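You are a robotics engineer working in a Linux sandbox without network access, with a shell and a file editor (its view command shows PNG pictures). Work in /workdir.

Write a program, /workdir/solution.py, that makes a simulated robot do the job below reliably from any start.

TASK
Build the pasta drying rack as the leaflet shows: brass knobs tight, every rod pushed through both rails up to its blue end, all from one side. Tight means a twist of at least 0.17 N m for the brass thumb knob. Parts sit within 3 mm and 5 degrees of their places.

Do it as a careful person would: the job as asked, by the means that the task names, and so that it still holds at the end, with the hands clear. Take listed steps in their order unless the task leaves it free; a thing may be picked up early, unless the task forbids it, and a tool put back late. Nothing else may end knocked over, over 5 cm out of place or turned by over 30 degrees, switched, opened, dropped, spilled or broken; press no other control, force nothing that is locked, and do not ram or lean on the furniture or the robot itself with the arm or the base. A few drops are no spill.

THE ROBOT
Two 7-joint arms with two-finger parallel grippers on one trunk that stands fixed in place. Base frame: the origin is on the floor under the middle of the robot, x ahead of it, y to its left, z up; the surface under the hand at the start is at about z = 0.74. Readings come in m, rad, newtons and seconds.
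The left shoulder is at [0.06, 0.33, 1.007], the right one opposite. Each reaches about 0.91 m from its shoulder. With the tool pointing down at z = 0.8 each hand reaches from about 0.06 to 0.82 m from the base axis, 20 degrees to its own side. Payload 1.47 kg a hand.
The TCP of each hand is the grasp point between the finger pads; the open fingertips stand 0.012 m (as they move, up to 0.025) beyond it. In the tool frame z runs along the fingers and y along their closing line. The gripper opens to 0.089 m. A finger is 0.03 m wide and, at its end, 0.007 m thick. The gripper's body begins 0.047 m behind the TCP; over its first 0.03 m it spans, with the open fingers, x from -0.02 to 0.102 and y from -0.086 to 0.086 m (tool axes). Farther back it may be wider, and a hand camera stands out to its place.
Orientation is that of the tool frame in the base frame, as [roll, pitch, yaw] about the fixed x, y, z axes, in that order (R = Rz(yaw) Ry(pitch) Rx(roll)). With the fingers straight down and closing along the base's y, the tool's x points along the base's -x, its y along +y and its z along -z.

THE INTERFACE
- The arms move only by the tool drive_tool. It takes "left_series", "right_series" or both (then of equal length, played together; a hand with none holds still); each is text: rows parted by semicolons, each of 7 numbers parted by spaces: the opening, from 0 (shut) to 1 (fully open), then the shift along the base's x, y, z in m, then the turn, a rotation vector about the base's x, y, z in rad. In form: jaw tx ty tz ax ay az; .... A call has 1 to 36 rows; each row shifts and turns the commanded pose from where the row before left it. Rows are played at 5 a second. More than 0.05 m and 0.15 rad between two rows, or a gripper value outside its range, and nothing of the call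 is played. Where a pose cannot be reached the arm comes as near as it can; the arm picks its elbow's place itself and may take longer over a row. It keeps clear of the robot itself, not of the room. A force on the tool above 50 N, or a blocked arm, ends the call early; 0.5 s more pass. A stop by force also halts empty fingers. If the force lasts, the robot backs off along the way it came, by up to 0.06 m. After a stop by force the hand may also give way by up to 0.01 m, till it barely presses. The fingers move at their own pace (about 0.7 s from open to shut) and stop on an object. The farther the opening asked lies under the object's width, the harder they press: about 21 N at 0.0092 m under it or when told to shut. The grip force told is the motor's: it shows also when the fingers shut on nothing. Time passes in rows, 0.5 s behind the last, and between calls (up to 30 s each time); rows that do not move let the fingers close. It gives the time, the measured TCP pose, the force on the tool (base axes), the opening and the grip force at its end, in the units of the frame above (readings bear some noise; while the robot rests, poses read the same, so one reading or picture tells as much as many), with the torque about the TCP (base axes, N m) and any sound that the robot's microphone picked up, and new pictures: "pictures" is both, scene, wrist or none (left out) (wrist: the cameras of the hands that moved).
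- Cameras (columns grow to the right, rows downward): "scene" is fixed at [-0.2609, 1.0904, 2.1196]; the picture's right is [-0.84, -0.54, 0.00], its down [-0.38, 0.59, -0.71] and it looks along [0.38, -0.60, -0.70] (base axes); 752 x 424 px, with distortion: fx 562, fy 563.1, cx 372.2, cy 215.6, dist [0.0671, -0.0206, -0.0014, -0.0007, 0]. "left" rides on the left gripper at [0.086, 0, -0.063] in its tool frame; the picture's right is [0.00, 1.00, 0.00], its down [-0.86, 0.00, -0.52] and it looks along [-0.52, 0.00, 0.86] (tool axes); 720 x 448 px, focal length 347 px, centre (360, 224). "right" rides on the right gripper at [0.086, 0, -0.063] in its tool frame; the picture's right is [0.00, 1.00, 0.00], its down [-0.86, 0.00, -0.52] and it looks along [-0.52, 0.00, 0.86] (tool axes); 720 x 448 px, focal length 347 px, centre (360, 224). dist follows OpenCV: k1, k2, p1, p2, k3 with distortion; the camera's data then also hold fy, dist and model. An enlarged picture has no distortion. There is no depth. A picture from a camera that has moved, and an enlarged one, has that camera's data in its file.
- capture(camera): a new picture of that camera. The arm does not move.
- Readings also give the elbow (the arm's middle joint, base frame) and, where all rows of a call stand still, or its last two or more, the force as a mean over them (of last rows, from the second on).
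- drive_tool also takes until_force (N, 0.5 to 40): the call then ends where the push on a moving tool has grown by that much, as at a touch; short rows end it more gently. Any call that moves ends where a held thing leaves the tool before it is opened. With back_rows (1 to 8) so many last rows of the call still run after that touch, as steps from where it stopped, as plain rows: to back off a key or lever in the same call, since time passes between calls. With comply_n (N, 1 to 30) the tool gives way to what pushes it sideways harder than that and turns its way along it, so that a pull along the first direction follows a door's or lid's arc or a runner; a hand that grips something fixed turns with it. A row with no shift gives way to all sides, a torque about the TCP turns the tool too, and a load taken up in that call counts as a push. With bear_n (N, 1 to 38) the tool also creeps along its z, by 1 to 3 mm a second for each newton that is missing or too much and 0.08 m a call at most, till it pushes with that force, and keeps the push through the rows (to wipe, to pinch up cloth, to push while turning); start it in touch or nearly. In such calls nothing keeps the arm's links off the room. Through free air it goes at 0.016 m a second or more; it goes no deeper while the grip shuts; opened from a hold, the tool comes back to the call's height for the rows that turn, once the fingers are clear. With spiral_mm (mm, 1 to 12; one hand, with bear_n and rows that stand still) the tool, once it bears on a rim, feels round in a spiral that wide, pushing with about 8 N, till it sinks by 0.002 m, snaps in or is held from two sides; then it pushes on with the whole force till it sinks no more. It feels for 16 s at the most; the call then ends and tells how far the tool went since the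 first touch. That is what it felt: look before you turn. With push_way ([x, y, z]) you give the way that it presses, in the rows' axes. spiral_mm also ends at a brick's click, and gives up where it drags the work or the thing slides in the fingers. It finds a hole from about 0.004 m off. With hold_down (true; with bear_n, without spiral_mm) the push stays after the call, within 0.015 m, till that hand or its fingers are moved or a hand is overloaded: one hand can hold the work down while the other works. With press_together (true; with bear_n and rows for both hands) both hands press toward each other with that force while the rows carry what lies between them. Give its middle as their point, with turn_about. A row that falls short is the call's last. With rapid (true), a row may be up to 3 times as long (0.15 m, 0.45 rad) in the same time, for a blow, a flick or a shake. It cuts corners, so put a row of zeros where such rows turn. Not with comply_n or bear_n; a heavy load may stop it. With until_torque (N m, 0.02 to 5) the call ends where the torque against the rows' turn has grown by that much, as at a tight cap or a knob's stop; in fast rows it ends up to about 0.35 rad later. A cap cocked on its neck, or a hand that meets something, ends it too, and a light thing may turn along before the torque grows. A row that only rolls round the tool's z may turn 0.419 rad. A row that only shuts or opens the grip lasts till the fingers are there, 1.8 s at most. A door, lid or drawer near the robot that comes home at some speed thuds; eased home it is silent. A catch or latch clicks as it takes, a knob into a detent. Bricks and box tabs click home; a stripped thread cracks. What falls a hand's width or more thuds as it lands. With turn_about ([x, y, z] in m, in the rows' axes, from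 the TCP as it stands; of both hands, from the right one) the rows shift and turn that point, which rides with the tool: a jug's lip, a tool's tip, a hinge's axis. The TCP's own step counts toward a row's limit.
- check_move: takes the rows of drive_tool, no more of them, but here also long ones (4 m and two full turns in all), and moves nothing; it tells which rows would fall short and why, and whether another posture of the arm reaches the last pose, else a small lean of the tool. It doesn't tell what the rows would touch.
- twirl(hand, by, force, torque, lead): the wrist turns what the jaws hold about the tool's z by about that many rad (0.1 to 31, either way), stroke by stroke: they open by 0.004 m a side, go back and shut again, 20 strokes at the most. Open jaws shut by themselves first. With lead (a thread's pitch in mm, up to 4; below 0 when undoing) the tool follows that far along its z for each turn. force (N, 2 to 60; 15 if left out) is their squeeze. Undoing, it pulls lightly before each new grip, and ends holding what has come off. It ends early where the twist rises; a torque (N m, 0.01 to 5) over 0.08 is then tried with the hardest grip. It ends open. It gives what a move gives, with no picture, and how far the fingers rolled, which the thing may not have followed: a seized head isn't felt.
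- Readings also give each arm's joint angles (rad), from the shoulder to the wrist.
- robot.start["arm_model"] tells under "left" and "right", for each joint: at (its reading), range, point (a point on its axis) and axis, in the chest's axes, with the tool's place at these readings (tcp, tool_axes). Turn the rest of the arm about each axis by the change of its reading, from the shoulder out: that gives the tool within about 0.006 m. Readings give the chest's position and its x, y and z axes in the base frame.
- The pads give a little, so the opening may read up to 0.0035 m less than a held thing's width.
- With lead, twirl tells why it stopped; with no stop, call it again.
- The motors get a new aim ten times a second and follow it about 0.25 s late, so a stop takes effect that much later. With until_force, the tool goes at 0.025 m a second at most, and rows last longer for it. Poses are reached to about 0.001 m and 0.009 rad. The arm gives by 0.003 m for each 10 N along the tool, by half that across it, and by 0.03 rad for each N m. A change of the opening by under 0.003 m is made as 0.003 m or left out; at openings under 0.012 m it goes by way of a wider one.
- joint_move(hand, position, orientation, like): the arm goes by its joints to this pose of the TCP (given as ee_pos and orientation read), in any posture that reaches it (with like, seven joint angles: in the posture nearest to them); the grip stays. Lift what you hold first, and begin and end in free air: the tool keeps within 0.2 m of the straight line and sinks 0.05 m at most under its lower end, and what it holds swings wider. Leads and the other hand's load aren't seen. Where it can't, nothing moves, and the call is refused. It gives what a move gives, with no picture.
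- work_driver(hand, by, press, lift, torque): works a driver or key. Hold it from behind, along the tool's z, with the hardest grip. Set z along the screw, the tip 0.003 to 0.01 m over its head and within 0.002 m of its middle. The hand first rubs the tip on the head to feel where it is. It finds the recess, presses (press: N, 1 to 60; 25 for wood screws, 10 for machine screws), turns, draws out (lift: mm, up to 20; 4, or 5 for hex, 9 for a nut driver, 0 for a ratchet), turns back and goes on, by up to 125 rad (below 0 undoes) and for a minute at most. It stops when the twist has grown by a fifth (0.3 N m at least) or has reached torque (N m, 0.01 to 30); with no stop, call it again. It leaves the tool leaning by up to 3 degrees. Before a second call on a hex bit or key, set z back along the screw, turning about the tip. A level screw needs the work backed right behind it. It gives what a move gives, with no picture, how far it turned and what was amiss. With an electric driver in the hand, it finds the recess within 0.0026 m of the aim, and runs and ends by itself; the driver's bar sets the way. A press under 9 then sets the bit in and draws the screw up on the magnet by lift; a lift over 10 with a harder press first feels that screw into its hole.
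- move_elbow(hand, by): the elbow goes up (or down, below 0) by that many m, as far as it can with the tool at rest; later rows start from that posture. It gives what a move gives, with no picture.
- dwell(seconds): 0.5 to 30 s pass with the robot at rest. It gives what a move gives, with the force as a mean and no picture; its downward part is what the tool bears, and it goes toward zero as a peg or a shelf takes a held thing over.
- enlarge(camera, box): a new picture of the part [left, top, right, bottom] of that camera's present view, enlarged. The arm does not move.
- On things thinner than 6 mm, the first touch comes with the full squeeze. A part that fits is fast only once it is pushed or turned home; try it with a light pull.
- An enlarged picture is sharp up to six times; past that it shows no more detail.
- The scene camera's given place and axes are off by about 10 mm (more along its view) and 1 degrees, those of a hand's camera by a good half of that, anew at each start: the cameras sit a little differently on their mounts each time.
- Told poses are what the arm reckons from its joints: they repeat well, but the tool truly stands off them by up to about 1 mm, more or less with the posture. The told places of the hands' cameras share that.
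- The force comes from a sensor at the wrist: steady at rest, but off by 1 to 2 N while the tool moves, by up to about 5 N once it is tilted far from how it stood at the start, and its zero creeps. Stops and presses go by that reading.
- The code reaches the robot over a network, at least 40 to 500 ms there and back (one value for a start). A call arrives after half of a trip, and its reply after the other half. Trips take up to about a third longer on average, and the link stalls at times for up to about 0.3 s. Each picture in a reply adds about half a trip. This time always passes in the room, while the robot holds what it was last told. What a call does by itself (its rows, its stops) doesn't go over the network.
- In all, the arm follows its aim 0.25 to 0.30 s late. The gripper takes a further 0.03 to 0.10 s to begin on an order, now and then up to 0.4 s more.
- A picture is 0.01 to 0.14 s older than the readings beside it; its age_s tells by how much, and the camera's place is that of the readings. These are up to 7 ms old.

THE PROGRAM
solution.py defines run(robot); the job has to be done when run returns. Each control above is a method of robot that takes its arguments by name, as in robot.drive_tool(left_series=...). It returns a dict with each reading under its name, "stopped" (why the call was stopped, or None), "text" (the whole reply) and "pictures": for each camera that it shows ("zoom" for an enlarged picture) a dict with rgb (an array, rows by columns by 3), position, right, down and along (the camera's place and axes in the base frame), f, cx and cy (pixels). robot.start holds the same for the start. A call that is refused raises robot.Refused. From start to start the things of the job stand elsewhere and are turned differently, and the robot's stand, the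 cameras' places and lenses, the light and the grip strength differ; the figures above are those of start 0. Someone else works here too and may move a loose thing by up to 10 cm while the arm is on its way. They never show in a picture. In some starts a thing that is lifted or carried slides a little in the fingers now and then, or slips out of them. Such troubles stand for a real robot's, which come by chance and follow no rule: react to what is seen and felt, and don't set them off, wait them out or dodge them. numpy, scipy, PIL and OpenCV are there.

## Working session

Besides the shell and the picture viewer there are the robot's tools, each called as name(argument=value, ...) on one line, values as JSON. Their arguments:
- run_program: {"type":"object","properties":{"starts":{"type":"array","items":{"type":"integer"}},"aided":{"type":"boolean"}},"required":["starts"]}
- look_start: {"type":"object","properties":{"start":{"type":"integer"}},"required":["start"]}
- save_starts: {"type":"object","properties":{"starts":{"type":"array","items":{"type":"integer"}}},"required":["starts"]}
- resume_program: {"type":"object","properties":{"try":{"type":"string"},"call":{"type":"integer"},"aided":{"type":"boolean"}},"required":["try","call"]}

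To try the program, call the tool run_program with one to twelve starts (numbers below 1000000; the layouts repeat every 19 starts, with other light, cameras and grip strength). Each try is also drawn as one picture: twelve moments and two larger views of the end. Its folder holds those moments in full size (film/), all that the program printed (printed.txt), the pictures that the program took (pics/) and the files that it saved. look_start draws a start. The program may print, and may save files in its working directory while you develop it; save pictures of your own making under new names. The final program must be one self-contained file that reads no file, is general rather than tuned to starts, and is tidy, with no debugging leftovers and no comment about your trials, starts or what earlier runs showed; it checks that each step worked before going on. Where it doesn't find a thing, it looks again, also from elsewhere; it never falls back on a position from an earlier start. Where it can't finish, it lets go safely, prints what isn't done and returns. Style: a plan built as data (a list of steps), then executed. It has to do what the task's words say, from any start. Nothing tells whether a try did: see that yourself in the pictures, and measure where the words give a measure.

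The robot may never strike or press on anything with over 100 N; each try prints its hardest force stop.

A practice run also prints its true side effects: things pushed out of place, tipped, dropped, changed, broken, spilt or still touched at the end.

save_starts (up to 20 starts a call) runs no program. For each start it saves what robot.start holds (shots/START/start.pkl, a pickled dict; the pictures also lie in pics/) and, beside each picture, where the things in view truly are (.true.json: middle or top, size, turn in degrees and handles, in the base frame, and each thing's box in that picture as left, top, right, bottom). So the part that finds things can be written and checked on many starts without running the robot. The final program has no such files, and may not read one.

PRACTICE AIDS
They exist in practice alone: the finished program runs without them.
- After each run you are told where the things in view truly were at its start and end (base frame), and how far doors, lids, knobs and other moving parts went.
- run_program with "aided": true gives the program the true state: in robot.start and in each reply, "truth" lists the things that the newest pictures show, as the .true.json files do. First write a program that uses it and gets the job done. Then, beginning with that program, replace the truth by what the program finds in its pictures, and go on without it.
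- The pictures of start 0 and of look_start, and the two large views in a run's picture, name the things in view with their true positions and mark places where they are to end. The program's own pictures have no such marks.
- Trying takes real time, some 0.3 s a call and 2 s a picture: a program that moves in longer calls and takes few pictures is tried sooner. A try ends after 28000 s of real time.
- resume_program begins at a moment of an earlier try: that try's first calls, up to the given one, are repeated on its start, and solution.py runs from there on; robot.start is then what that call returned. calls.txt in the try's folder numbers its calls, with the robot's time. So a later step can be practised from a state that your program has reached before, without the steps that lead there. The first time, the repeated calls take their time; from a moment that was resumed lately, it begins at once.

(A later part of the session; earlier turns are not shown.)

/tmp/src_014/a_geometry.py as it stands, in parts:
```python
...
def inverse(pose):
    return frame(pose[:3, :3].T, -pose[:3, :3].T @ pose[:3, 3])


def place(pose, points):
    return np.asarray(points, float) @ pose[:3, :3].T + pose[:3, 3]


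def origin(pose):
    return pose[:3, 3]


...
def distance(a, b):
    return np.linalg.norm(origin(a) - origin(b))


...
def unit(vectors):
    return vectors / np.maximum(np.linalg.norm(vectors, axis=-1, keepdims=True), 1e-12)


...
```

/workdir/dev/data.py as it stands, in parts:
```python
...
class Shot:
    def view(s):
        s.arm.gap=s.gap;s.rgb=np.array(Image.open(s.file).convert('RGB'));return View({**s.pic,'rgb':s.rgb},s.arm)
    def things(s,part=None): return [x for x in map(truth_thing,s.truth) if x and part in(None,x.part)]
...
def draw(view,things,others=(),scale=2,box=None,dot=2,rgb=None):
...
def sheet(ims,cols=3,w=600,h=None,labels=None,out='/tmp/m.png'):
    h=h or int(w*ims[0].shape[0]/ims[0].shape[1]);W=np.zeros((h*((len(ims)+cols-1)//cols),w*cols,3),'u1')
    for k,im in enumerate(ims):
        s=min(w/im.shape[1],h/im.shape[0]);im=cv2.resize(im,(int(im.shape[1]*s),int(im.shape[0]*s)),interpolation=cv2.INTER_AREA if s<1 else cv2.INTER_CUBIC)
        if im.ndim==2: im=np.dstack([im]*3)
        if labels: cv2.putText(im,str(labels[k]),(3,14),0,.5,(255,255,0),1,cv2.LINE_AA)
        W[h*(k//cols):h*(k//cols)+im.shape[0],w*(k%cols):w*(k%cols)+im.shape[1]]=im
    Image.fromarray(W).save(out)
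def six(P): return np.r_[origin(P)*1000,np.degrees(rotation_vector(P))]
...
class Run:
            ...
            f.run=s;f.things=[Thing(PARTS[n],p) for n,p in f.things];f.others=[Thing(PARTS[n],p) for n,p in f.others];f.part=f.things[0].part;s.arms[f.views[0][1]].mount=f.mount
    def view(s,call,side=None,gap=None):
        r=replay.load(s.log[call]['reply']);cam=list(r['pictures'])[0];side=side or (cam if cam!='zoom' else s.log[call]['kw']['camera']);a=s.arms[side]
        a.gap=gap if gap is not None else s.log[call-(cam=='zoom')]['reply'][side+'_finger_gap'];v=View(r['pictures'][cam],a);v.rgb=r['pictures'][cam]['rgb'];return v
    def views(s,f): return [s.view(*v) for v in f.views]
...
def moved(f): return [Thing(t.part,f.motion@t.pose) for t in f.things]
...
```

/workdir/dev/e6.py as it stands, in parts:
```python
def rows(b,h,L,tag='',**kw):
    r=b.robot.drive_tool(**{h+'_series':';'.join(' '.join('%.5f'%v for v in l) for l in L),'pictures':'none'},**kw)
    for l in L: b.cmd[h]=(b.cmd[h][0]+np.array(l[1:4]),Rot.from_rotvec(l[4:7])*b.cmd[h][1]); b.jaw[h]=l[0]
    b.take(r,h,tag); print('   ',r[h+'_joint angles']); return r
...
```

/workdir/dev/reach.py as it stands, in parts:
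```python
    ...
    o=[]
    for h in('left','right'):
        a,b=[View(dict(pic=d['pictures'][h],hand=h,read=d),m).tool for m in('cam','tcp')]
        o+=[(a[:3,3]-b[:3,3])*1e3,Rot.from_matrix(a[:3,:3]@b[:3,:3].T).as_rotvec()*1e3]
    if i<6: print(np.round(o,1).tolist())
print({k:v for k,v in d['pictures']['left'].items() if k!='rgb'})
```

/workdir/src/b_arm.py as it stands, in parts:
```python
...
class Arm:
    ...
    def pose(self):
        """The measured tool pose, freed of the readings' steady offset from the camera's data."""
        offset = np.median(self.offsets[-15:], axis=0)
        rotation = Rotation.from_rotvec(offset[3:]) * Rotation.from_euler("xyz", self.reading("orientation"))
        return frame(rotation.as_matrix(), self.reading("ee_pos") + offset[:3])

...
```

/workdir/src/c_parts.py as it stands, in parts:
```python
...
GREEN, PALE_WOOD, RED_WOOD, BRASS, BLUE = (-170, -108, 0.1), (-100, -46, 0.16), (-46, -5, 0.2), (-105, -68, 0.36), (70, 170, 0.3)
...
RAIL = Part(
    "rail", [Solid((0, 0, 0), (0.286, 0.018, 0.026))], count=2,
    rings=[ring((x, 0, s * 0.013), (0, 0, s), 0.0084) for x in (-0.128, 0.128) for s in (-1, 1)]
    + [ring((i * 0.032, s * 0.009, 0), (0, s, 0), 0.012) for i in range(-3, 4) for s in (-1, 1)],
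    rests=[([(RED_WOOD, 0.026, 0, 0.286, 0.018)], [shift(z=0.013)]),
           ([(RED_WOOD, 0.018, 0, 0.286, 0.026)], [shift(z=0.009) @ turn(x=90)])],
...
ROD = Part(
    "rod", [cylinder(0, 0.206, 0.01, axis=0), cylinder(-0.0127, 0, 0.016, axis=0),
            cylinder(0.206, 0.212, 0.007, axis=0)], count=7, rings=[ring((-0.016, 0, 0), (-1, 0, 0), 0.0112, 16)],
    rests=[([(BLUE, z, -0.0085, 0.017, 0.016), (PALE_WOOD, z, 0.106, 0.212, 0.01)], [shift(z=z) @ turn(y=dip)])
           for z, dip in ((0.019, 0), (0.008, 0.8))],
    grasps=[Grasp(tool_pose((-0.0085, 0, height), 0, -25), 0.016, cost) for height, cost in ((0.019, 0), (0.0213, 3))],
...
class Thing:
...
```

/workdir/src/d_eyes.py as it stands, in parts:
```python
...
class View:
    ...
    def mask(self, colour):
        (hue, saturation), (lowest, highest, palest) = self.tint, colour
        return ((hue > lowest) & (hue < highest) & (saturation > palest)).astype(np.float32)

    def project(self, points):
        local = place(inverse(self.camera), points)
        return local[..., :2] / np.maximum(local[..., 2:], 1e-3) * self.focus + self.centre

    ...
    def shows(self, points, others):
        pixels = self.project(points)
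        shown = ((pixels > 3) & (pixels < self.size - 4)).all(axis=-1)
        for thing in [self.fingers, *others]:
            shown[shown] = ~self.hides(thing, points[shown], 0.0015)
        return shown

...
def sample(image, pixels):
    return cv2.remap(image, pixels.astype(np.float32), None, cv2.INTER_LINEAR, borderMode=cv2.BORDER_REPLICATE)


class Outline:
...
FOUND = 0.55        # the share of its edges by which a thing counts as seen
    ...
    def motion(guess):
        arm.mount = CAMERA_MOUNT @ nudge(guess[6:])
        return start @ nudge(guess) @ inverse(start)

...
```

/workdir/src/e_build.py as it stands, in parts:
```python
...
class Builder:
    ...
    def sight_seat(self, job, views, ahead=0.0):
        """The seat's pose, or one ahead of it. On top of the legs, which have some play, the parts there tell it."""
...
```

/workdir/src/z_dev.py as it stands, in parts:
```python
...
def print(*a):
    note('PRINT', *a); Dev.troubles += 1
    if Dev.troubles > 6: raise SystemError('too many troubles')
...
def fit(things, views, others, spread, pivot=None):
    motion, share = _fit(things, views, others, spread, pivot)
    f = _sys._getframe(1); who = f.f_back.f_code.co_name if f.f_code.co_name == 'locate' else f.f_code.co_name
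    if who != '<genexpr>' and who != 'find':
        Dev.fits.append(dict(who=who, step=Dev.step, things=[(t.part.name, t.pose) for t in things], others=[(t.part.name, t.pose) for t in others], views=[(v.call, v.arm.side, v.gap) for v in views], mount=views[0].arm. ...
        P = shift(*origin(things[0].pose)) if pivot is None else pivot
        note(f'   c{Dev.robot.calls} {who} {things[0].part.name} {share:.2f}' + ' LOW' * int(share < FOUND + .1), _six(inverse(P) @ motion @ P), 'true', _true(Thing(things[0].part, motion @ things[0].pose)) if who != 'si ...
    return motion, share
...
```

View /tmp/m.png

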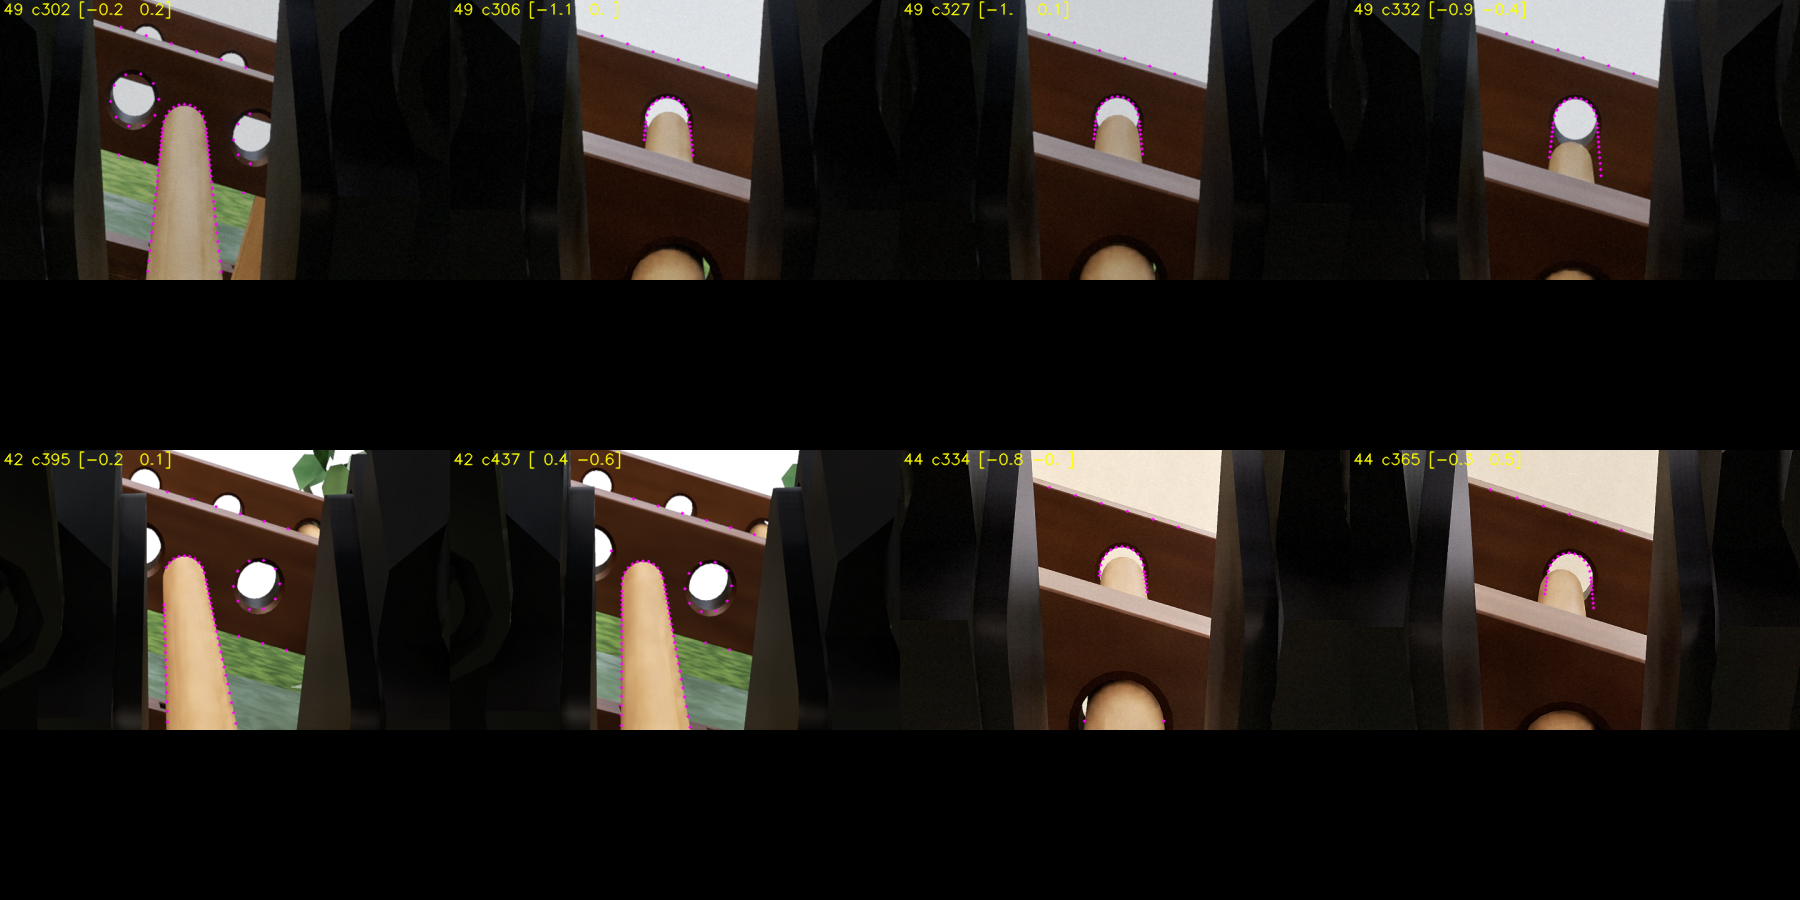

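```bash
cd /workdir/dev && cat > t17.py <<'E'
from data import *
import copy
ims=[];labs=[]
for s in(42,44,46,48,49,50,51):
    R=Run(f'015_start{s}');R.view(5).tint;R.view(16).tint
    F=[f for f in R.fits if f.who=='sight_load' and f.part is ROD and f.spread[2]>1]
    for a,f in zip(F,F[1:]):
        if not(f.call-a.call==4 and a.step==f.step): continue
        V=R.views(f);v=V[1];m=copy.copy(v);m.image=np.dstack([cv2.GaussianBlur(v.mask(PALE_WOOD),(0,0),2)*60]*3)
        mo,sh=fit(f.things,[m],f.others,(.1,.1,.1,.1,.7,.7),f.pivot);rod=Thing(ROD,mo@f.things[0].pose)
        g=[x for x in R.fits if x.who=='sight_seat' and x.call==f.call][0]
        oth=[o for o in g.others if not(o.part is ROD and distance(o.pose,rod.pose)<.01)]+[rod]
        m2,s2=fit(g.things,[v],oth,(.1,1.2,1.2,.1,.1,.2),g.pivot)
        e=place(inverse(m2@g.pivot),place(rod.pose,(.228,0,0)))*1000
        print(s,f.step[-6:],f'{sh:.2f} {s2:.2f} pivot',six(inverse(f.pivot)@mo@f.pivot)[4:].round(1),'far',six(inverse(g.pivot)@m2@g.pivot)[1:3].round(1),'tip err',e[1:].round(1),np.round(R.log[f.call-2]['reply']['right_contact_force'],1))
        im=draw(v,[rod]+[Thing(RAIL,m2@g.things[0].pose)],oth[:-1],scale=1,dot=1,rgb=v.rgb,box=place(g.pivot,cube*.012))
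        ims.append(im[::-1,::-1].copy());labs.append(f'{s} {e[1:].round(1)}')
sheet(ims,9,200,200,labels=labs)
E
python3 t17.py
```

```text
Traceback (most recent call last):
  File "/workdir/dev/t17.py", line 5, in <module>
    R=Run(f'015_start{s}');R.view(5).tint;R.view(16).tint
                           ~~~~~~^^^
  File "/workdir/dev/data.py", line 69, in view
    r=replay.load(s.log[call]['reply']);cam=list(r['pictures'])[0];side=side or (cam if cam!='zoom' else s.log[call]['kw']['camera']);a=s.arms[side]
                                            ~~~~~~~~~~~~~~~~~~~^^^
IndexError: list index out of range
```

View /tmp/m.png

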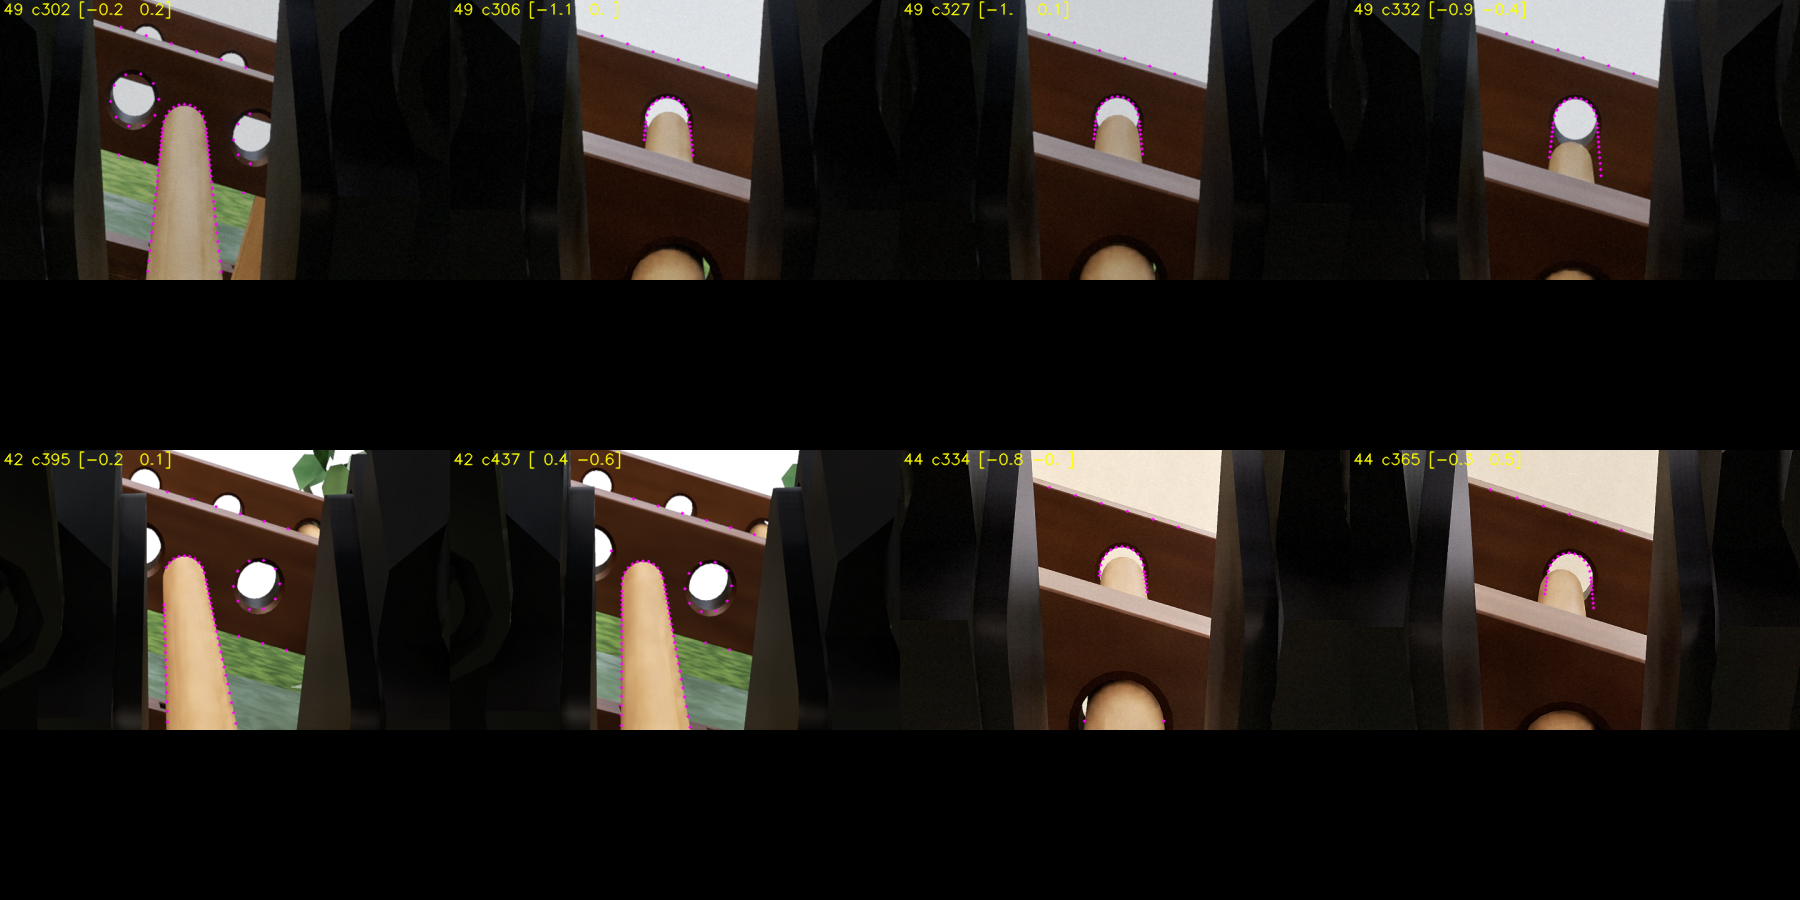

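```bash
cd /workdir/dev && python3 - <<'E'
s=open('data.py').read()
s=s.replace("    def view(s,call,side=None","""        for h in('left','right'):
            for i,l in enumerate(s.log[1:],1):
                if h in (l['reply'].get('pictures') or {}): s.view(i).tint;break
    def view(s,call,side=None""")
open('data.py','w').write(s)
E
sed -i 's/;R.view(5).tint;R.view(16).tint//' t17.py; python3 t17.py
```

```text
42  rod 3 0.83 0.00 pivot [1.2 0.2] far [0. 0.] tip err [-1.7 -3.9] [-1.1  1.5 -0.3]
42  rod 2 0.92 0.00 pivot [0.8 0.1] far [0. 0.] tip err [-0.9 -2.4] [-0.8  1.3 -0.1]
42  rod 1 0.80 0.00 pivot [0.3 0.5] far [-0.  0.] tip err [ 0.7 -1.6] [-0.6  1.4 -0.1]
42  rod 0 0.60 0.84 pivot [0.2 0.6] far [0.9 0.3] tip err [-0.1 -0.7] [-0.7  1.1 -0.2]
42 rod -1 0.81 0.00 pivot [0.7 0.4] far [-0.  0.] tip err [ 1.3 -2.7] [-0.6  1.3 -0.2]
42 rod -2 0.65 0.00 pivot [-0.2  0.2] far [0. 0.] tip err [1.  0.9] [-0.6  1.1 -0.9]
42 rod -3 0.88 0.00 pivot [0.8 0. ] far [0. 0.] tip err [-0.5 -2.7] [-0.9  1.1 -0.4]
44  rod 3 0.76 0.00 pivot [-0.1 -0.5] far [0. 0.] tip err [-1.3  0.7] [1.  0.5 0.1]
44  rod 2 0.80 0.00 pivot [-0.2  0.1] far [0. 0.] tip err [-0.3  1.3] [ 0.5  0.  -0.2]
44  rod 1 0.00 0.00 pivot [ 0.3 -0. ] far [0. 0.] tip err [-1.5 -0.5] [ 0.5  0.1 -0.1]
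44  rod 0 0.92 0.00 pivot [ 0.4 -0.4] far [0. 0.] tip err [-1.8 -0.5] [ 0.4  0.2 -0.1]
44 rod -1 0.68 0.00 pivot [-0.9  0.6] far [0. 0.] tip err [0.7 5. ] [ 0.6  0.  -0.5]
44 rod -2 0.86 0.00 pivot [0.6 0.2] far [0. 0.] tip err [-0.3 -0.9] [ 0.6  0.3 -0.1]
44 rod -3 0.00 0.00 pivot [-0. -0.] far [0. 0.] tip err [-0.6 -1.5] [ 2.3 -0.4 -0.2]
46  rod 3 0.66 0.92 pivot [ 0.8 -0.3] far [0.1 0.2] tip err [-0.4 -3.1] [-0.1 -0.2 -0.4]
46  rod 2 0.66 0.00 pivot [0.4 0.2] far [0. 0.] tip err [ 0.9 -1.8] [-0.1  0.  -0.5]
46  rod 2 0.73 0.00 pivot [ 0.1 -0.6] far [0. 0.] tip err [-2.1 -0.2] [ 0.5  0.2 -0.3]
46  rod 1 0.67 0.00 pivot [0.6 0.2] far [0. 0.] tip err [ 0.7 -2.3] [ 0.5  0.3 -0.4]
46  rod 0 0.72 0.00 pivot [0.3 0.1] far [ 0.7 -0.7] tip err [ 1.3 -0.3] [ 0.4  0.2 -0.4]
46 rod -1 0.55 0.00 pivot [0.2 0.3] far [ 0.5 -0. ] tip err [ 1.4 -1.5] [ 0.4  0.  -0.6]
46 rod -2 0.63 0.84 pivot [0.5 0. ] far [ 0.5 -0.1] tip err [-0.2 -2. ] [-0.4  0.1 -0.6]
48  rod 3 0.00 0.95 pivot [-0. -0.] far [-1.6 -0.8] tip err [-0.2 -1.9] [1.  1.  1.2]
48  rod 2 0.24 0.00 pivot [-0.2 -0.1] far [0. 0.] tip err [-0.5  0.4] [2.3 0.  1.1]
48  rod 1 0.00 0.00 pivot [0.1 0. ] far [0. 0.] tip err [ 0.1 -1.1] [0.6 1.1 1.5]
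48  rod 0 0.68 0.00 pivot [0.6 0.2] far [-0.5 -0.8] tip err [-0.1 -0.6] [0.7 1.2 1.4]
48 rod -1 0.39 0.00 pivot [-0.3 -0.1] far [-0.  0.] tip err [-0.2  0.9] [0.6 1.1 1.1]
48 rod -2 0.57 0.00 pivot [0.2 0.7] far [0. 0.] tip err [ 1.6 -1.1] [0.7 1.1 1.4]
49  rod 3 0.76 0.00 pivot [-0.3 -0.1] far [0. 0.] tip err [-1.4  0.6] [ 1.1 -0.6 -0.5]
49  rod 2 0.78 0.00 pivot [0.1 0. ] far [0. 0.] tip err [-1.3 -0.4] [ 0.4 -0.3 -0.6]
49  rod 2 0.85 0.00 pivot [ 0.1 -0.2] far [0. 0.] tip err [-0.2  0.5] [ 0.5 -0.3 -0.5]
49  rod 1 0.78 0.00 pivot [-0.5  0. ] far [0. 0.] tip err [-0.2  2.2] [ 0.4 -0.3 -0.6]
49  rod 0 0.78 0.00 pivot [ 0.  -0.2] far [0. 0.] tip err [-0.4  0.7] [ 1.5 -0.6 -1.1]
49 rod -1 0.75 0.00 pivot [0.2 0.1] far [0. 0.] tip err [-0.1 -0.8] [ 0.2 -0.2 -0.5]
49 rod -2 0.86 0.00 pivot [-0.2 -0.1] far [0. 0.] tip err [-0.3  0.6] [ 0.1 -0.3 -0.3]
49 rod -3 0.90 0.92 pivot [ 0.5 -0.3] far [-1.1  0.1] tip err [-1.  -1.6] [ 0.7 -0.2 -1. ]
50  rod 3 0.00 0.00 pivot [-0.  0.] far [-0.  0.] tip err [ 0.2 -1. ] [ 0.  -0.6 -0.6]
50  rod 2 0.59 0.00 pivot [-0.8 -0. ] far [0. 0.] tip err [1.6 4. ] [ 0.6 -0.6 -0.5]
50  rod 1 0.85 0.00 pivot [-1.1 -0.2] far [0. 0.] tip err [0.3 3.3] [ 0.3 -0.4 -0.1]
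50  rod 0 0.70 0.00 pivot [-0.8  0.1] far [0. 0.] tip err [1.5 1.5] [ 0.2 -0.3  0.1]
50 rod -1 0.34 0.00 pivot [-0.4  0.7] far [0. 0.] tip err [1.2 2.2] [-0.1 -0.3  0.1]
50 rod -2 0.00 0.00 pivot [ 0. -0.] far [0. 0.] tip err [-0.7  0.2] [ 0.5 -0.1 -0.6]
51  rod 3 0.98 0.00 pivot [0.3 0.6] far [-0.1 -0.9] tip err [ 0.5 -2.2] [ 0.  -0.4  0.3]
51  rod 2 0.96 0.00 pivot [0.  0.5] far [-0.1 -0.8] tip err [-0.4 -0.5] [-0.3 -0.5  0.3]
51  rod 1 0.95 0.00 pivot [-0.3  0.1] far [0. 0.] tip err [-0.4 -0.1] [-0.1 -0.8  0.3]
51  rod 0 0.92 0.91 pivot [0.1 0.6] far [-0.4 -0.8] tip err [ 0.2 -0.5] [-0.2 -0.7  0.3]
```

View /tmp/m.png

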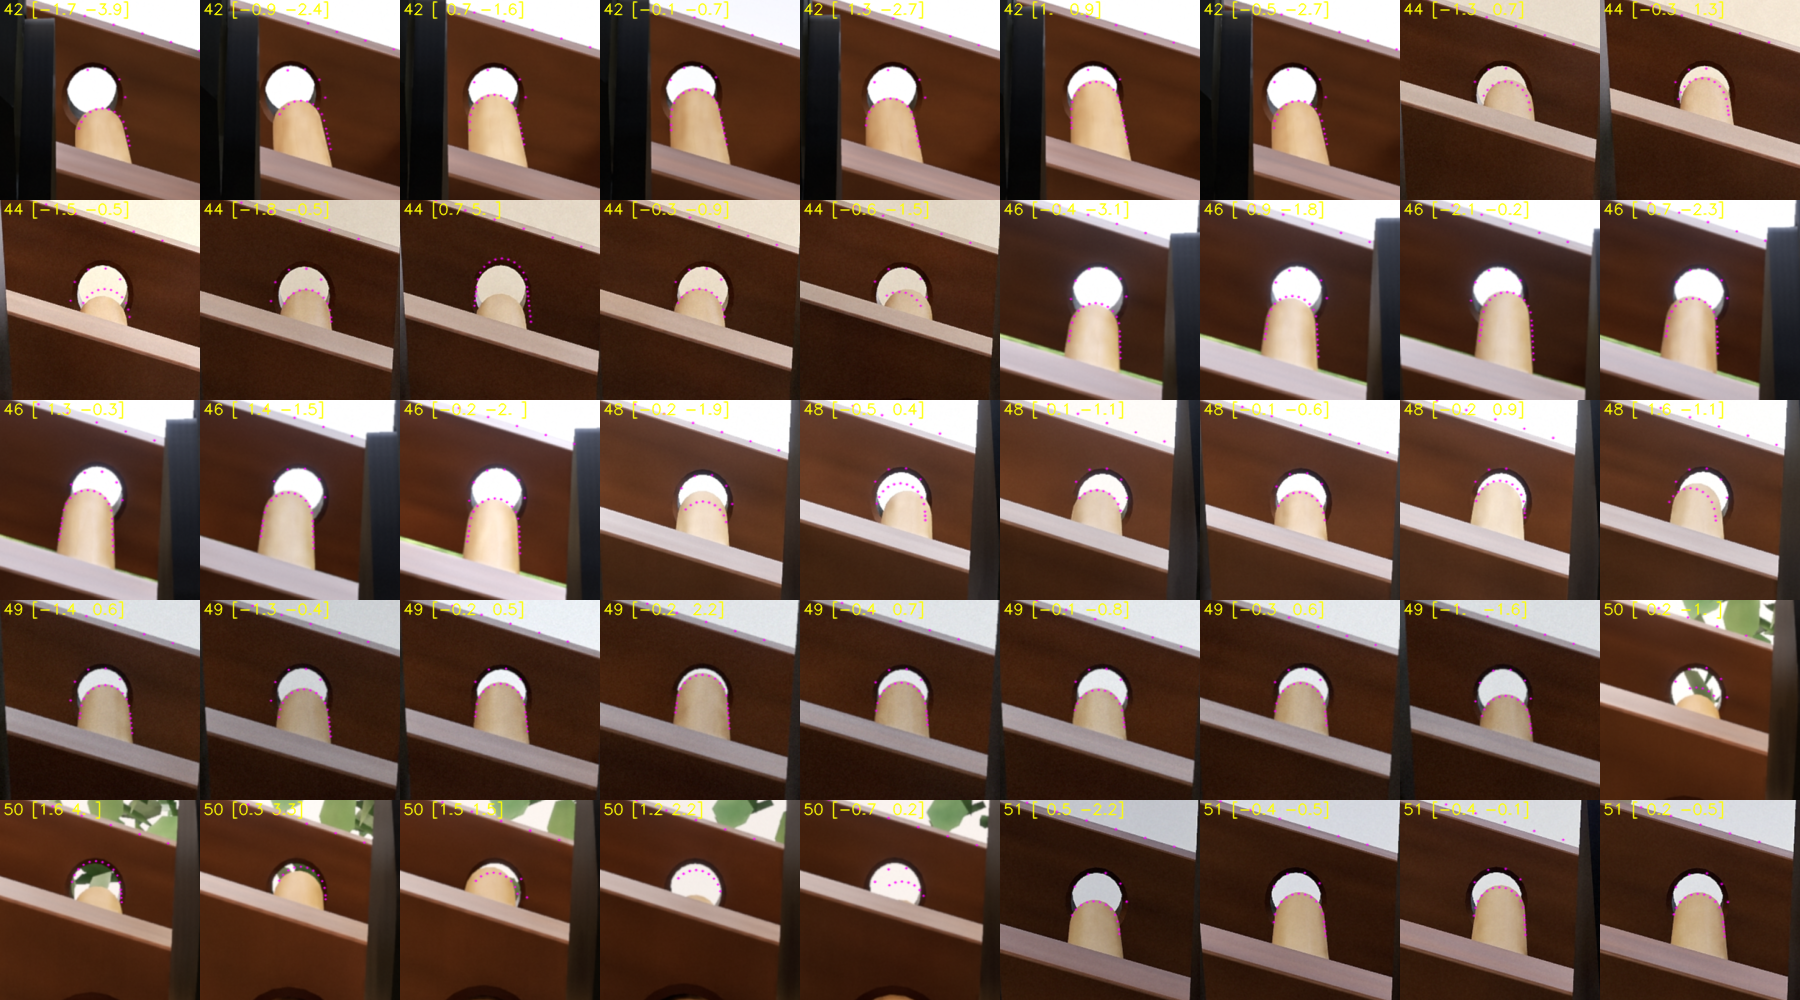

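```bash
cd /workdir/dev && cat > t18.py <<'E'
from data import *
import re
ims=[];labs=[];rows=[]
a=np.radians(np.linspace(15,165,11));
for s in(42,44,46,48,49,50,51):
    R=Run(f'015_start{s}');txt=open(R.d+'/out.txt').read()
    F=[f for f in R.fits if f.who=='sight_load' and f.part is ROD and f.spread[2]>1]
    for p,f in zip(F,F[1:]):
        if not(f.call-p.call==4 and p.step==f.step): continue
        m=re.search(rf'c{f.call} sight_seat.*\n\s+push rod 22 (\w+) \[ *(\S+)',txt)
        if not m: continue
        v=R.views(f)[1];rod=f.things[0];g=[x for x in R.fits if x.who=='sight_seat' and x.call==f.call][0]
        up=unit(place(inverse(rod.pose),origin(v.camera))*(0,1,1));side=np.cross(up,(1,0,0))
        def arc(r,x,P): return place(P,(x,0,0)+r*(np.outer(np.cos(a),side)+np.outer(np.sin(a),up)))
        ys,zs=np.arange(-4,4.1,.25)/1e3,np.arange(-6.5,6,.25)/1e3;D=(ys[None,:,None]*side+zs[:,None,None]*up)@rod.pose[:3,:3].T
        def merit(r,x,P,k):
            i,o=(sample(v.image,v.project(arc(r+w,x,P)+D[:,:,None]).reshape(-1,len(a),2)) for w in(-.0005,.0005))
            return np.tanh(np.linalg.norm(i-o,axis=-1)/k).mean(-1).reshape(len(zs),-1)
        M=merit(.005,.206,rod.pose,25);b=M.max(1);vis=v.shows(arc(.005,.206,rod.pose)[5]+D[:,16],[o for o in f.others if o.part is RAIL]);b=b*vis
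        i=np.argmax(b>.75);i+=np.argmax(b[i:i+6]);d=D[i,np.argmax(M[i])]
        H=merit(.0054,.007,g.pivot,100);j=np.unravel_index(np.argmax(H-.02*(np.linalg.norm(D,axis=-1)*1e3)),H.shape);h=D[j]
        fin=[x for x in R.fits if x.who=='sight_load' and x.call==f.call][-1];bel=moved(fin)[0].pose
        err=(inverse(g.pivot)[:3,:3]@(place(rod.pose,(.228,0,0))+d-origin(g.pivot)-h))[1:]*1e3
        cor=-(inverse(g.pivot)[:3,:3]@(place(bel,(.228,0,0))-origin(g.motion@g.pivot if g.share>FOUND else g.pivot)))[1:]*1e3
        rows.append((np.linalg.norm(err+cor),s,err.round(1),(err+cor).round(1),m[1],m[2],round(b[i],2),(inverse(g.pivot)[:3,:3]@h*1e3)[1:].round(1)))
        im=v.rgb.copy()
        for P,c in((arc(.005,.206,rod.pose)+d,(255,0,255)),(arc(.0054,.007,g.pivot)+h,(0,255,255))):
            for u in v.project(P): cv2.circle(im,tuple(int(x) for x in u),1,c,-1)
        c=v.project(origin(g.pivot));ims.append(cv2.getRectSubPix(im,(220,220),tuple(map(float,c)))[::-1,::-1].copy());labs.append(f'{s} {err.round(1)}')
for r in sorted(rows,key=lambda r:r[0])[15:]: print(round(r[0],1),*r[1:])
E=np.array([r[2] for r in rows]);print(E.mean(0),E.std(0),np.sort(np.linalg.norm(E,axis=1)).round(1))
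sheet(ims,9,200,200,labels=labs)
E
python3 t18.py
```

```text
0.7 42 [-2.2 -3.3] [0.5 0.5] home -21.8 1.0 [ 0.8 -0.1]
0.8 42 [-1.6 -1.9] [-0.2  0.8] home -21.5 1.0 [ 1.2 -0.3]
0.9 50 [0.1 2.9] [0.8 0.4] home -22. 1.0 [ 0.2 -0.5]
0.9 50 [0.5 0.5] [-0.7  0.6] home -22.2 0.91 [ 0. -1.]
1.2 44 [-0.8  0.5] [ 0.6 -1. ] home -22.1 0.99 [-0.8  0.7]
1.5 48 [-1.4 -0.2] [ 0.8 -1.3] home -22.1 1.0 [-0.6 -0.6]
1.6 46 [ 0.  -5.1] [ 0.5 -1.6] home -21.8 0.78 [0. 0.]
1.7 50 [0.5 2. ] [ 0.  -1.7] MISSED -33.3 1.0 [0.9 0.6]
1.9 46 [ 1.  -2.8] [-0.2 -1.9] home -22.1 0.78 [ 0.2 -0.1]
2.1 49 [0.8 2.8] [-0.4 -2.1] home -22.2 1.0 [-0.7  0.2]
2.3 48 [1. 1.] [ 0.4 -2.2] home -21.5 0.99 [-0.6 -0.6]
2.5 49 [0.3 0.9] [-0.2 -2.5] home -22.3 1.0 [-0.5  0.1]
2.6 49 [0.3 0.9] [-0.2 -2.6] home -22. 1.0 [-0.3 -0.2]
2.6 44 [-0.1  1.4] [ 0.1 -2.6] home -21.7 0.99 [-0.9  0.5]
2.8 48 [-0.4 -0.2] [-0.1 -2.8] home -22.6 1.0 [-1.  -0.8]
3.0 50 [1.9 1.3] [ 1.1 -2.7] home -21.6 1.0 [0.9 0.8]
3.2 48 [ 1.3 -0.1] [ 0.4 -3.1] MISSED -35.8 1.0 [-0.7 -0.9]
3.2 49 [-0.2  0.5] [-0.1 -3.2] home -22.5 1.0 [-0.8 -0. ]
3.3 48 [ 0.2 -0.1] [-0.3 -3.3] MISSED -32.3 1.0 [-0.5 -0.9]
4.2 49 [0.4 0.5] [ 0.1 -4.2] home -22.5 1.0 [-0.7  0.2]
4.4 49 [-0.7 -0.5] [-0.9 -4.3] MISSED -34.4 1.0 [-0.5  0.1]
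4.7 44 [-0.7 -0.7] [-1.1 -4.6] MISSED -34.6 0.99 [-0.7  0.4]
5.0 44 [ 0.3 -1. ] [-0.1 -5. ] MISSED -34.3 0.99 [-0.4  0.4]
5.2 44 [-1.7 -0.9] [-1.8 -4.9] MISSED -34. 0.91 [-0.5  0.1]
5.6 44 [-0.6 -1.5] [-0.7 -5.6] MISSED -34.1 0.98 [-0.2  0.3]
5.8 44 [-0.5 -1.8] [-0.9 -5.7] MISSED -35.5 0.92 [-0.7  0.4]
6.4 50 [-0.7 -1.8] [-2. -6.] MISSED -32.3 0.93 [ 1.  -0.2]
8.1 46 [ 0.7 -2.3] [-1.2 -8. ] MISSED -34.2 1.0 [0.5 0.1]
8.8 46 [-0.7 -3. ] [-1.4 -8.7] MISSED -34.5 0.78 [ 0.2 -0.1]
27.5 50 [0.2 2.5] [10.5 25.4] MISSED -55.5 1.0 [0.8 0.3]
[-0.0733 -0.46  ] [0.9039 1.6689] [0.2 0.4 0.4 0.5 0.5 0.5 0.6 0.7 0.9 0.9 0.9 0.9 1.  1.  1.  1.1 1.2 1.3 1.3 1.4 1.4 1.4 1.4 1.5 1.6 1.6 1.8 1.9 1.9 1.9 2.1 2.1 2.1 2.3 2.3 2.4 2.5 2.5 2.9 2.9 2.9 3.  3.1 4.  5.1]
```

View /tmp/m.png

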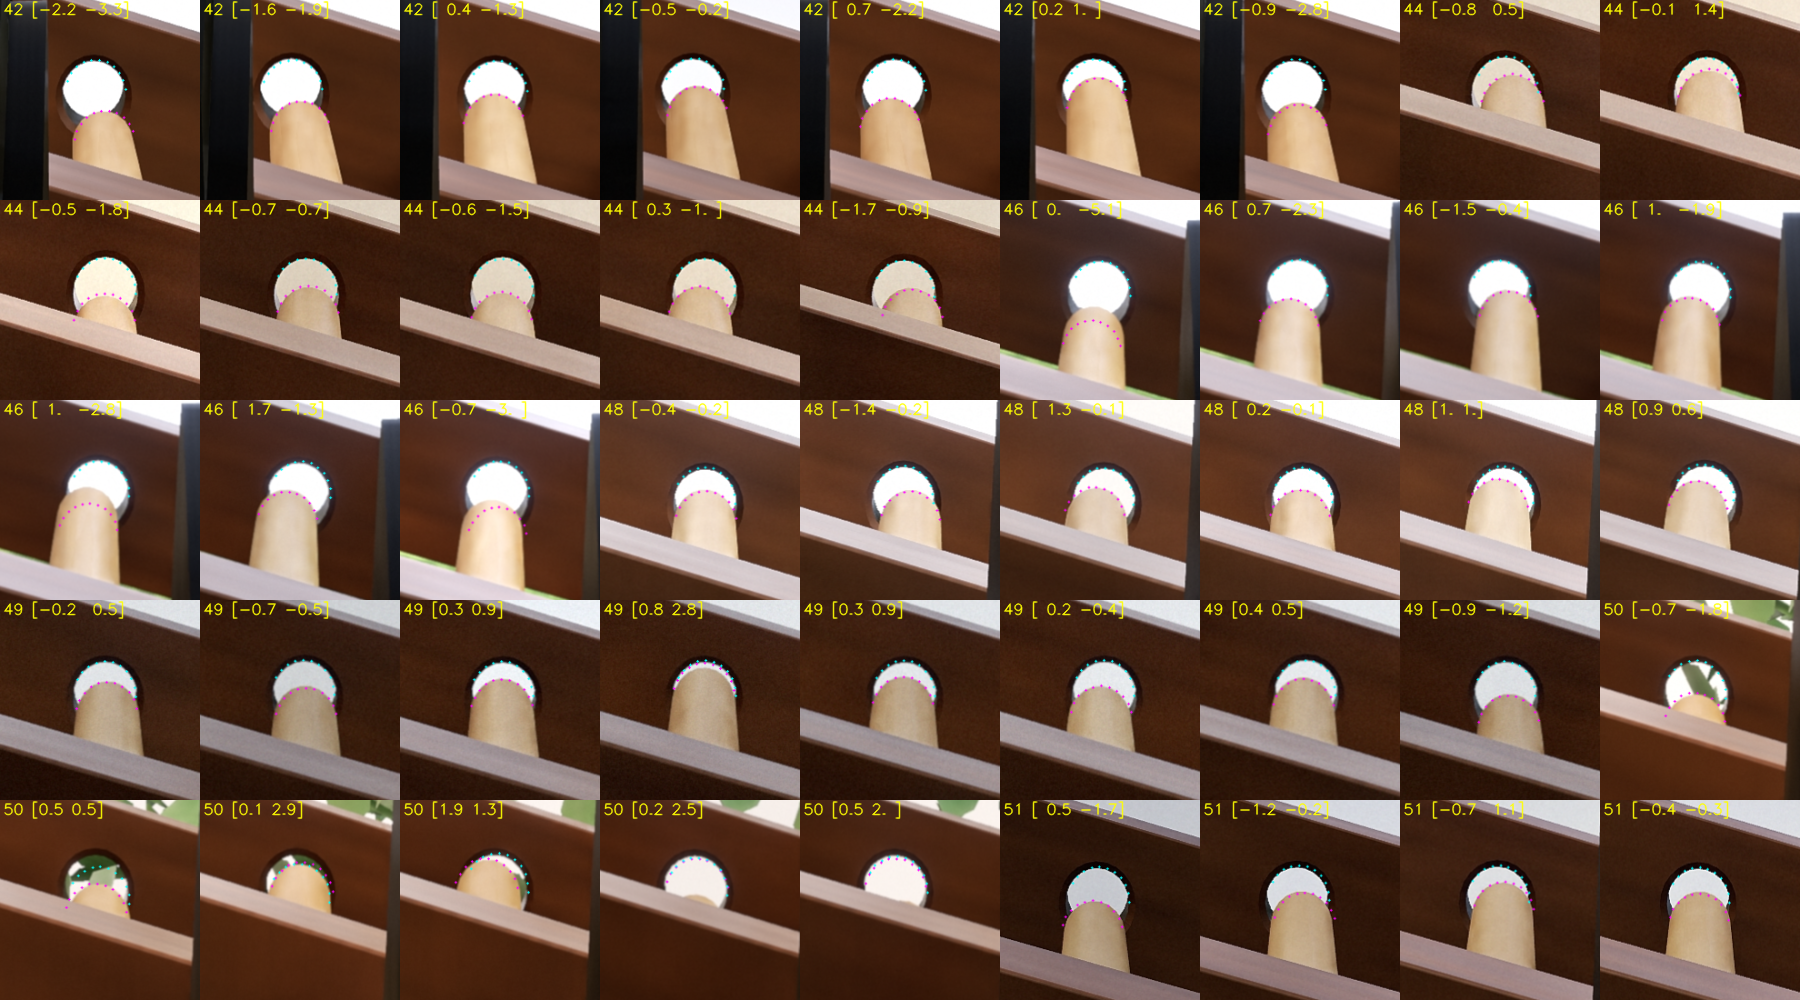

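```bash
cd /workdir && grep -v TRUTH runs/015_start42/out.txt | sed -n '1,75p' | cut -c1-130
```

```text
=== get_ready  t 0 call 0
=== find_base  t 8.7 call 4
=== calibrate left t 8.7 call 4
   cal left 0.92 [ 1.6  5.3 -2.9  0.1 -0.9  0.8] [ 2.  -1.1  0.8] tilt 0
=== calibrate right t 30.4 call 14
   cal right 0.97 [ 6.6  4.7 -3.8  0.3  0.1  0.1] [ 0.   1.5 -0.2] tilt 0
=== survey  t 54.5 call 25
   c27 track_rack base 0.99 [-0.6  0.1  0.2  0.2  0.1  0. ] true [ 0.6  1.4 -0.2] tilt 0
   find rod 7 of 7 10s [[0.697, -0.284, 0.759], [0.655, -0.284, 0.759], [0.611, -0.284, 0.759], [0.444, -0.282, 0.759], [0.486, -0
   find leg 4 of 4 10s [[0.684, 0.396, 0.826], [0.504, 0.396, 0.826], [0.624, 0.397, 0.826], [0.564, 0.395, 0.826]]
   find rail 2 of 2 7s [[0.647, 0.276, 0.753], [0.563, 0.186, 0.753]]
   find knob 4 of 4 3s [[0.418, 0.376, 0.749], [0.542, 0.346, 0.749], [0.817, 0.391, 0.749], [0.532, 0.503, 0.749]]
=== draw_in  t 88.7 call 42
   pull 0.055
   c44 track_rack base 0.99 [-2.1  6.8 -0.5  0.   0.1 -0.5] true [ 2.7 -5.4  0.5] tilt 0
   c49 track_rack base 0.56 LOW [ 4.2 -0.6 -0.8  0.  -0.2  0.9] true [30.5 -4.8  0.8] tilt 0
   pull 0.0
=== mount leg (1, -1) t 133.2 call 49
   hold left [0.504 0.396 0.826] cost 1.3 lean [  1. -20.] roll -7 28
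   c51 inspect leg 0.89 [-1.6 -0.2 -0.  -0.1 -0.1 -1.3] true [ 2.2 -0.9  0. ] tilt 0
   c57 sight_load leg 0.87 [ 1.2  0.3 -2.3  0.   0.1 -0.1] true [ 3.3 -1.7  2.9] tilt 1
   c57 sight_load leg 0.85 [ 0.3  0.3 -0.   0.  -0.1 -0.2] true [ 2.5 -1.6  0.7] tilt 1
   c57 track_rack base 0.76 [ 3.6  2.2 -0.1 -0.   0.   0. ] true [26.9 -7.   0.1] tilt 0
   push leg -5 MISSED [-0.4 -0.1 17.4 -0.1 -0.2  0.1] touch [ 0.2 -0.3 -0.2]
   c63 sight_load leg 0.88 [ 0.9 -0.  -2.2 -0.2  0.1  0.1] true [ 3.2 -2.1  2.2] tilt 0
   c63 sight_load leg 0.85 [-0.   0.1 -0.  -0.3 -0.2  0. ] true [ 2.5 -2.   0. ] tilt 0
   c63 track_rack base 0.75 [ 3.3 -0.3  0.  -0.  -0.   0. ] true [23.6 -6.6 -0. ] tilt 0
   push leg -5 MISSED [-0.5 -0.1 17.4  0.1 -0.1 -0.2] touch [ 0.3  0.  -0.4]
   c69 sight_load leg 0.88 [ 0.9  0.  -2.1 -0.1  0.2  0.1] true [ 3.9 -1.4  2.6] tilt 0
   c69 sight_load leg 0.86 [ 0.   0.  -0.  -0.1 -0.1 -0.1] true [ 3.1 -1.3  0.4] tilt 0
   c69 track_rack base 0.73 [ 3.9 -0.4 -0.2 -0.   0.1  0. ] true [19.8 -6.2  0.2] tilt 0
   push leg -5 MISSED [ 0.5  0.6 17.2  0.2  0.1 -0.4] touch [ 0.3 -0.2 -0.2]
   c75 sight_load leg 0.89 [ 1.  -0.  -2.2 -0.1  0.2  0. ] true [ 3.9 -1.6  2.6] tilt 0
   c75 sight_load leg 0.87 [ 0.   0.  -0.  -0.  -0.  -0.1] true [ 3.2 -1.5  0.4] tilt 0
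   c75 track_rack base 0.75 [ 4.3 -0.6  0.   0.   0.1  0. ] true [15.5 -5.6 -0. ] tilt 0
   push leg -5 MISSED [ 0.3 -0.1 17.1 -0.2  0.1 -0. ] touch [-0.1  0.   0.2]
   c81 sight_load leg 0.89 [ 0.8 -0.  -2.1 -0.   0.   0.1] true [ 3.2 -1.3  3. ] tilt 1
   c81 sight_load leg 0.87 [ 0.  -0.  -0.  -0.  -0.2 -0. ] true [ 2.6 -1.3  1. ] tilt 1
   c81 track_rack base 0.72 [ 4.  -0.  -0.1 -0.   0.  -0. ] true [11.5 -5.6  0.1] tilt 0
   push leg -5 MISSED [ 0.3  0.5 17.1  0.1  0.  -0.1] touch [-0.1 -0.2 -0.2]
   c87 sight_load leg 0.88 [ 0.9 -0.  -2.3 -0.1  0.   0.1] true [ 3.1 -1.   3.1] tilt 1
   c87 sight_load leg 0.86 [-0.1 -0.  -0.  -0.  -0.2 -0.1] true [ 2.3 -1.   0.8] tilt 1
   c87 track_rack base 0.89 [10.2 -0.8 -0.  -0.  -0.1 -0.1] true [ 1.3 -4.7  0. ] tilt 0
   push leg -5 MISSED [-0.4 -0.  17.2  0.3 -0.1 -0.1] touch [-0.2  0.   0. ]
   c93 sight_load leg 0.86 [ 1.  -0.  -2.5  0.1  0.2  0.1] true [ 4.  -1.8  3.3] tilt 0
   c93 sight_load leg 0.83 [ 0.   0.  -0.   0.1  0.  -0. ] true [ 3.3 -1.7  0.8] tilt 0
   c93 track_rack base 0.88 [-0.4 -0.1  0.1 -0.  -0.   0.1] true [ 1.8 -4.6 -0.1] tilt 0
   push leg -5 MISSED [-0.1  0.2 16.5  0.1 -0.3 -0.2] touch [-0.3  0.  -0.7]
   c99 sight_load leg 0.89 [ 1.1  0.  -2.7 -0.   0.2  0.1] true [ 3.2 -0.8  3.7] tilt 0
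   c99 sight_load leg 0.86 [-0.   0.  -0.  -0.  -0.2 -0.1] true [ 2.4 -0.7  1. ] tilt 0
   c99 track_rack base 0.87 [ 0.1  0.3 -0.2 -0.  -0.1 -0.1] true [ 1.7 -4.9  0.2] tilt 0
   push leg -5 MISSED [-0.6  0.4 17.1 -0.   0.1 -0.2] touch [-0.3 -0.1  0.2]
PRINT Trouble in mount: the leg does not go in
   c109 track_rack base 0.99 [ 1.7 -5.7  0.4  0.1  0.1  0.7] true [ 0.1  0.8 -0.4] tilt 0
   find rod 7 of 7 9s [[0.486, -0.282, 0.759], [0.57, -0.283, 0.759], [0.61, -0.283, 0.759], [0.444, -0.282, 0.758], [0.526, -0.28
   find leg 4 of 4 9s [[0.504, 0.396, 0.826], [0.624, 0.394, 0.826], [0.684, 0.396, 0.826], [0.565, 0.394, 0.826]]
   find rail 2 of 2 6s [[0.642, 0.272, 0.753], [0.563, 0.189, 0.753]]
   find knob 4 of 4 2s [[0.535, 0.509, 0.749], [0.816, 0.391, 0.749], [0.541, 0.346, 0.749], [0.42, 0.381, 0.749]]
   hold left [0.504 0.396 0.826] cost 2.0 lean [  0. -30.] roll -8 28
   c126 inspect leg 0.87 [-1.5 -0.1 -0.  -0.1 -0.1 -0.6] true [ 2.4 -1.   0. ] tilt 0
   c132 sight_load leg 0.90 [ 0.9  0.1 -3.1 -0.6  0.7 -0.1] true [ 2.8 -2.3  4.4] tilt 0
   c132 track_rack base 0.92 [-1.1  6.2 -0.  -0.  -0.1 -0.7] true [ 1.1 -5.4  0. ] tilt 0
   push leg -5 home [-0.3  0.8 -4.1 -0.2  0.1  0. ] free [0.1 0.  0.2]
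   c137 track_rack base 0.95 [ 1.2 -0.9  0.1 -0.  -0.1  0. ] true [-0.1 -4.5 -0.1] tilt 0
   c137 measure leg 0.86 [ 0.  -0.9  1.1  0.3 -0.1 -0. ] true [ 1.4 -1.3  3. ] tilt 0
=== mount leg (1, 1) t 300.2 call 137
   hold left [0.565 0.394 0.826] cost 0.7 lean [ -1. -10.] roll -11 14
   c139 inspect leg 0.90 [-1.4 -1.4 -0.  -0.  -0.3  2.3] true [ 1.8 -0.4  0. ] tilt 0
   c145 sight_load leg 0.88 [ 1.6  0.3 -1.8 -0.3  0.1  0. ] true [ 3.6 -1.   2.7] tilt 0
   c145 sight_load leg 0.85 [ 0.3  0.4 -0.  -0.3 -0.2  0.1] true [ 2.6 -0.8  0.9] tilt 0
   c145 track_rack base 0.93 [-3.7 -0.2 -1.7  0.  -0.  -0.1] true [ 3.7 -4.3  1.7] tilt 0
   push leg -5 home [ 0.   0.5 -0.6 -0.1  0.2  0.1] touch [-0.2 -0.1 -0.7]
   c150 track_rack base 0.93 [-1.   0.3 -1.7 -0.1 -0.1 -0. ] true [ 4.7 -4.6  1.7] tilt 0
   c150 measure leg 0.81 [ 0.1 -0.1 -3.3  0.1  0.4  0. ] true [ 3.5 -2.1  3.8] tilt 0
=== mount leg (-1, -1) t 326.2 call 150
```

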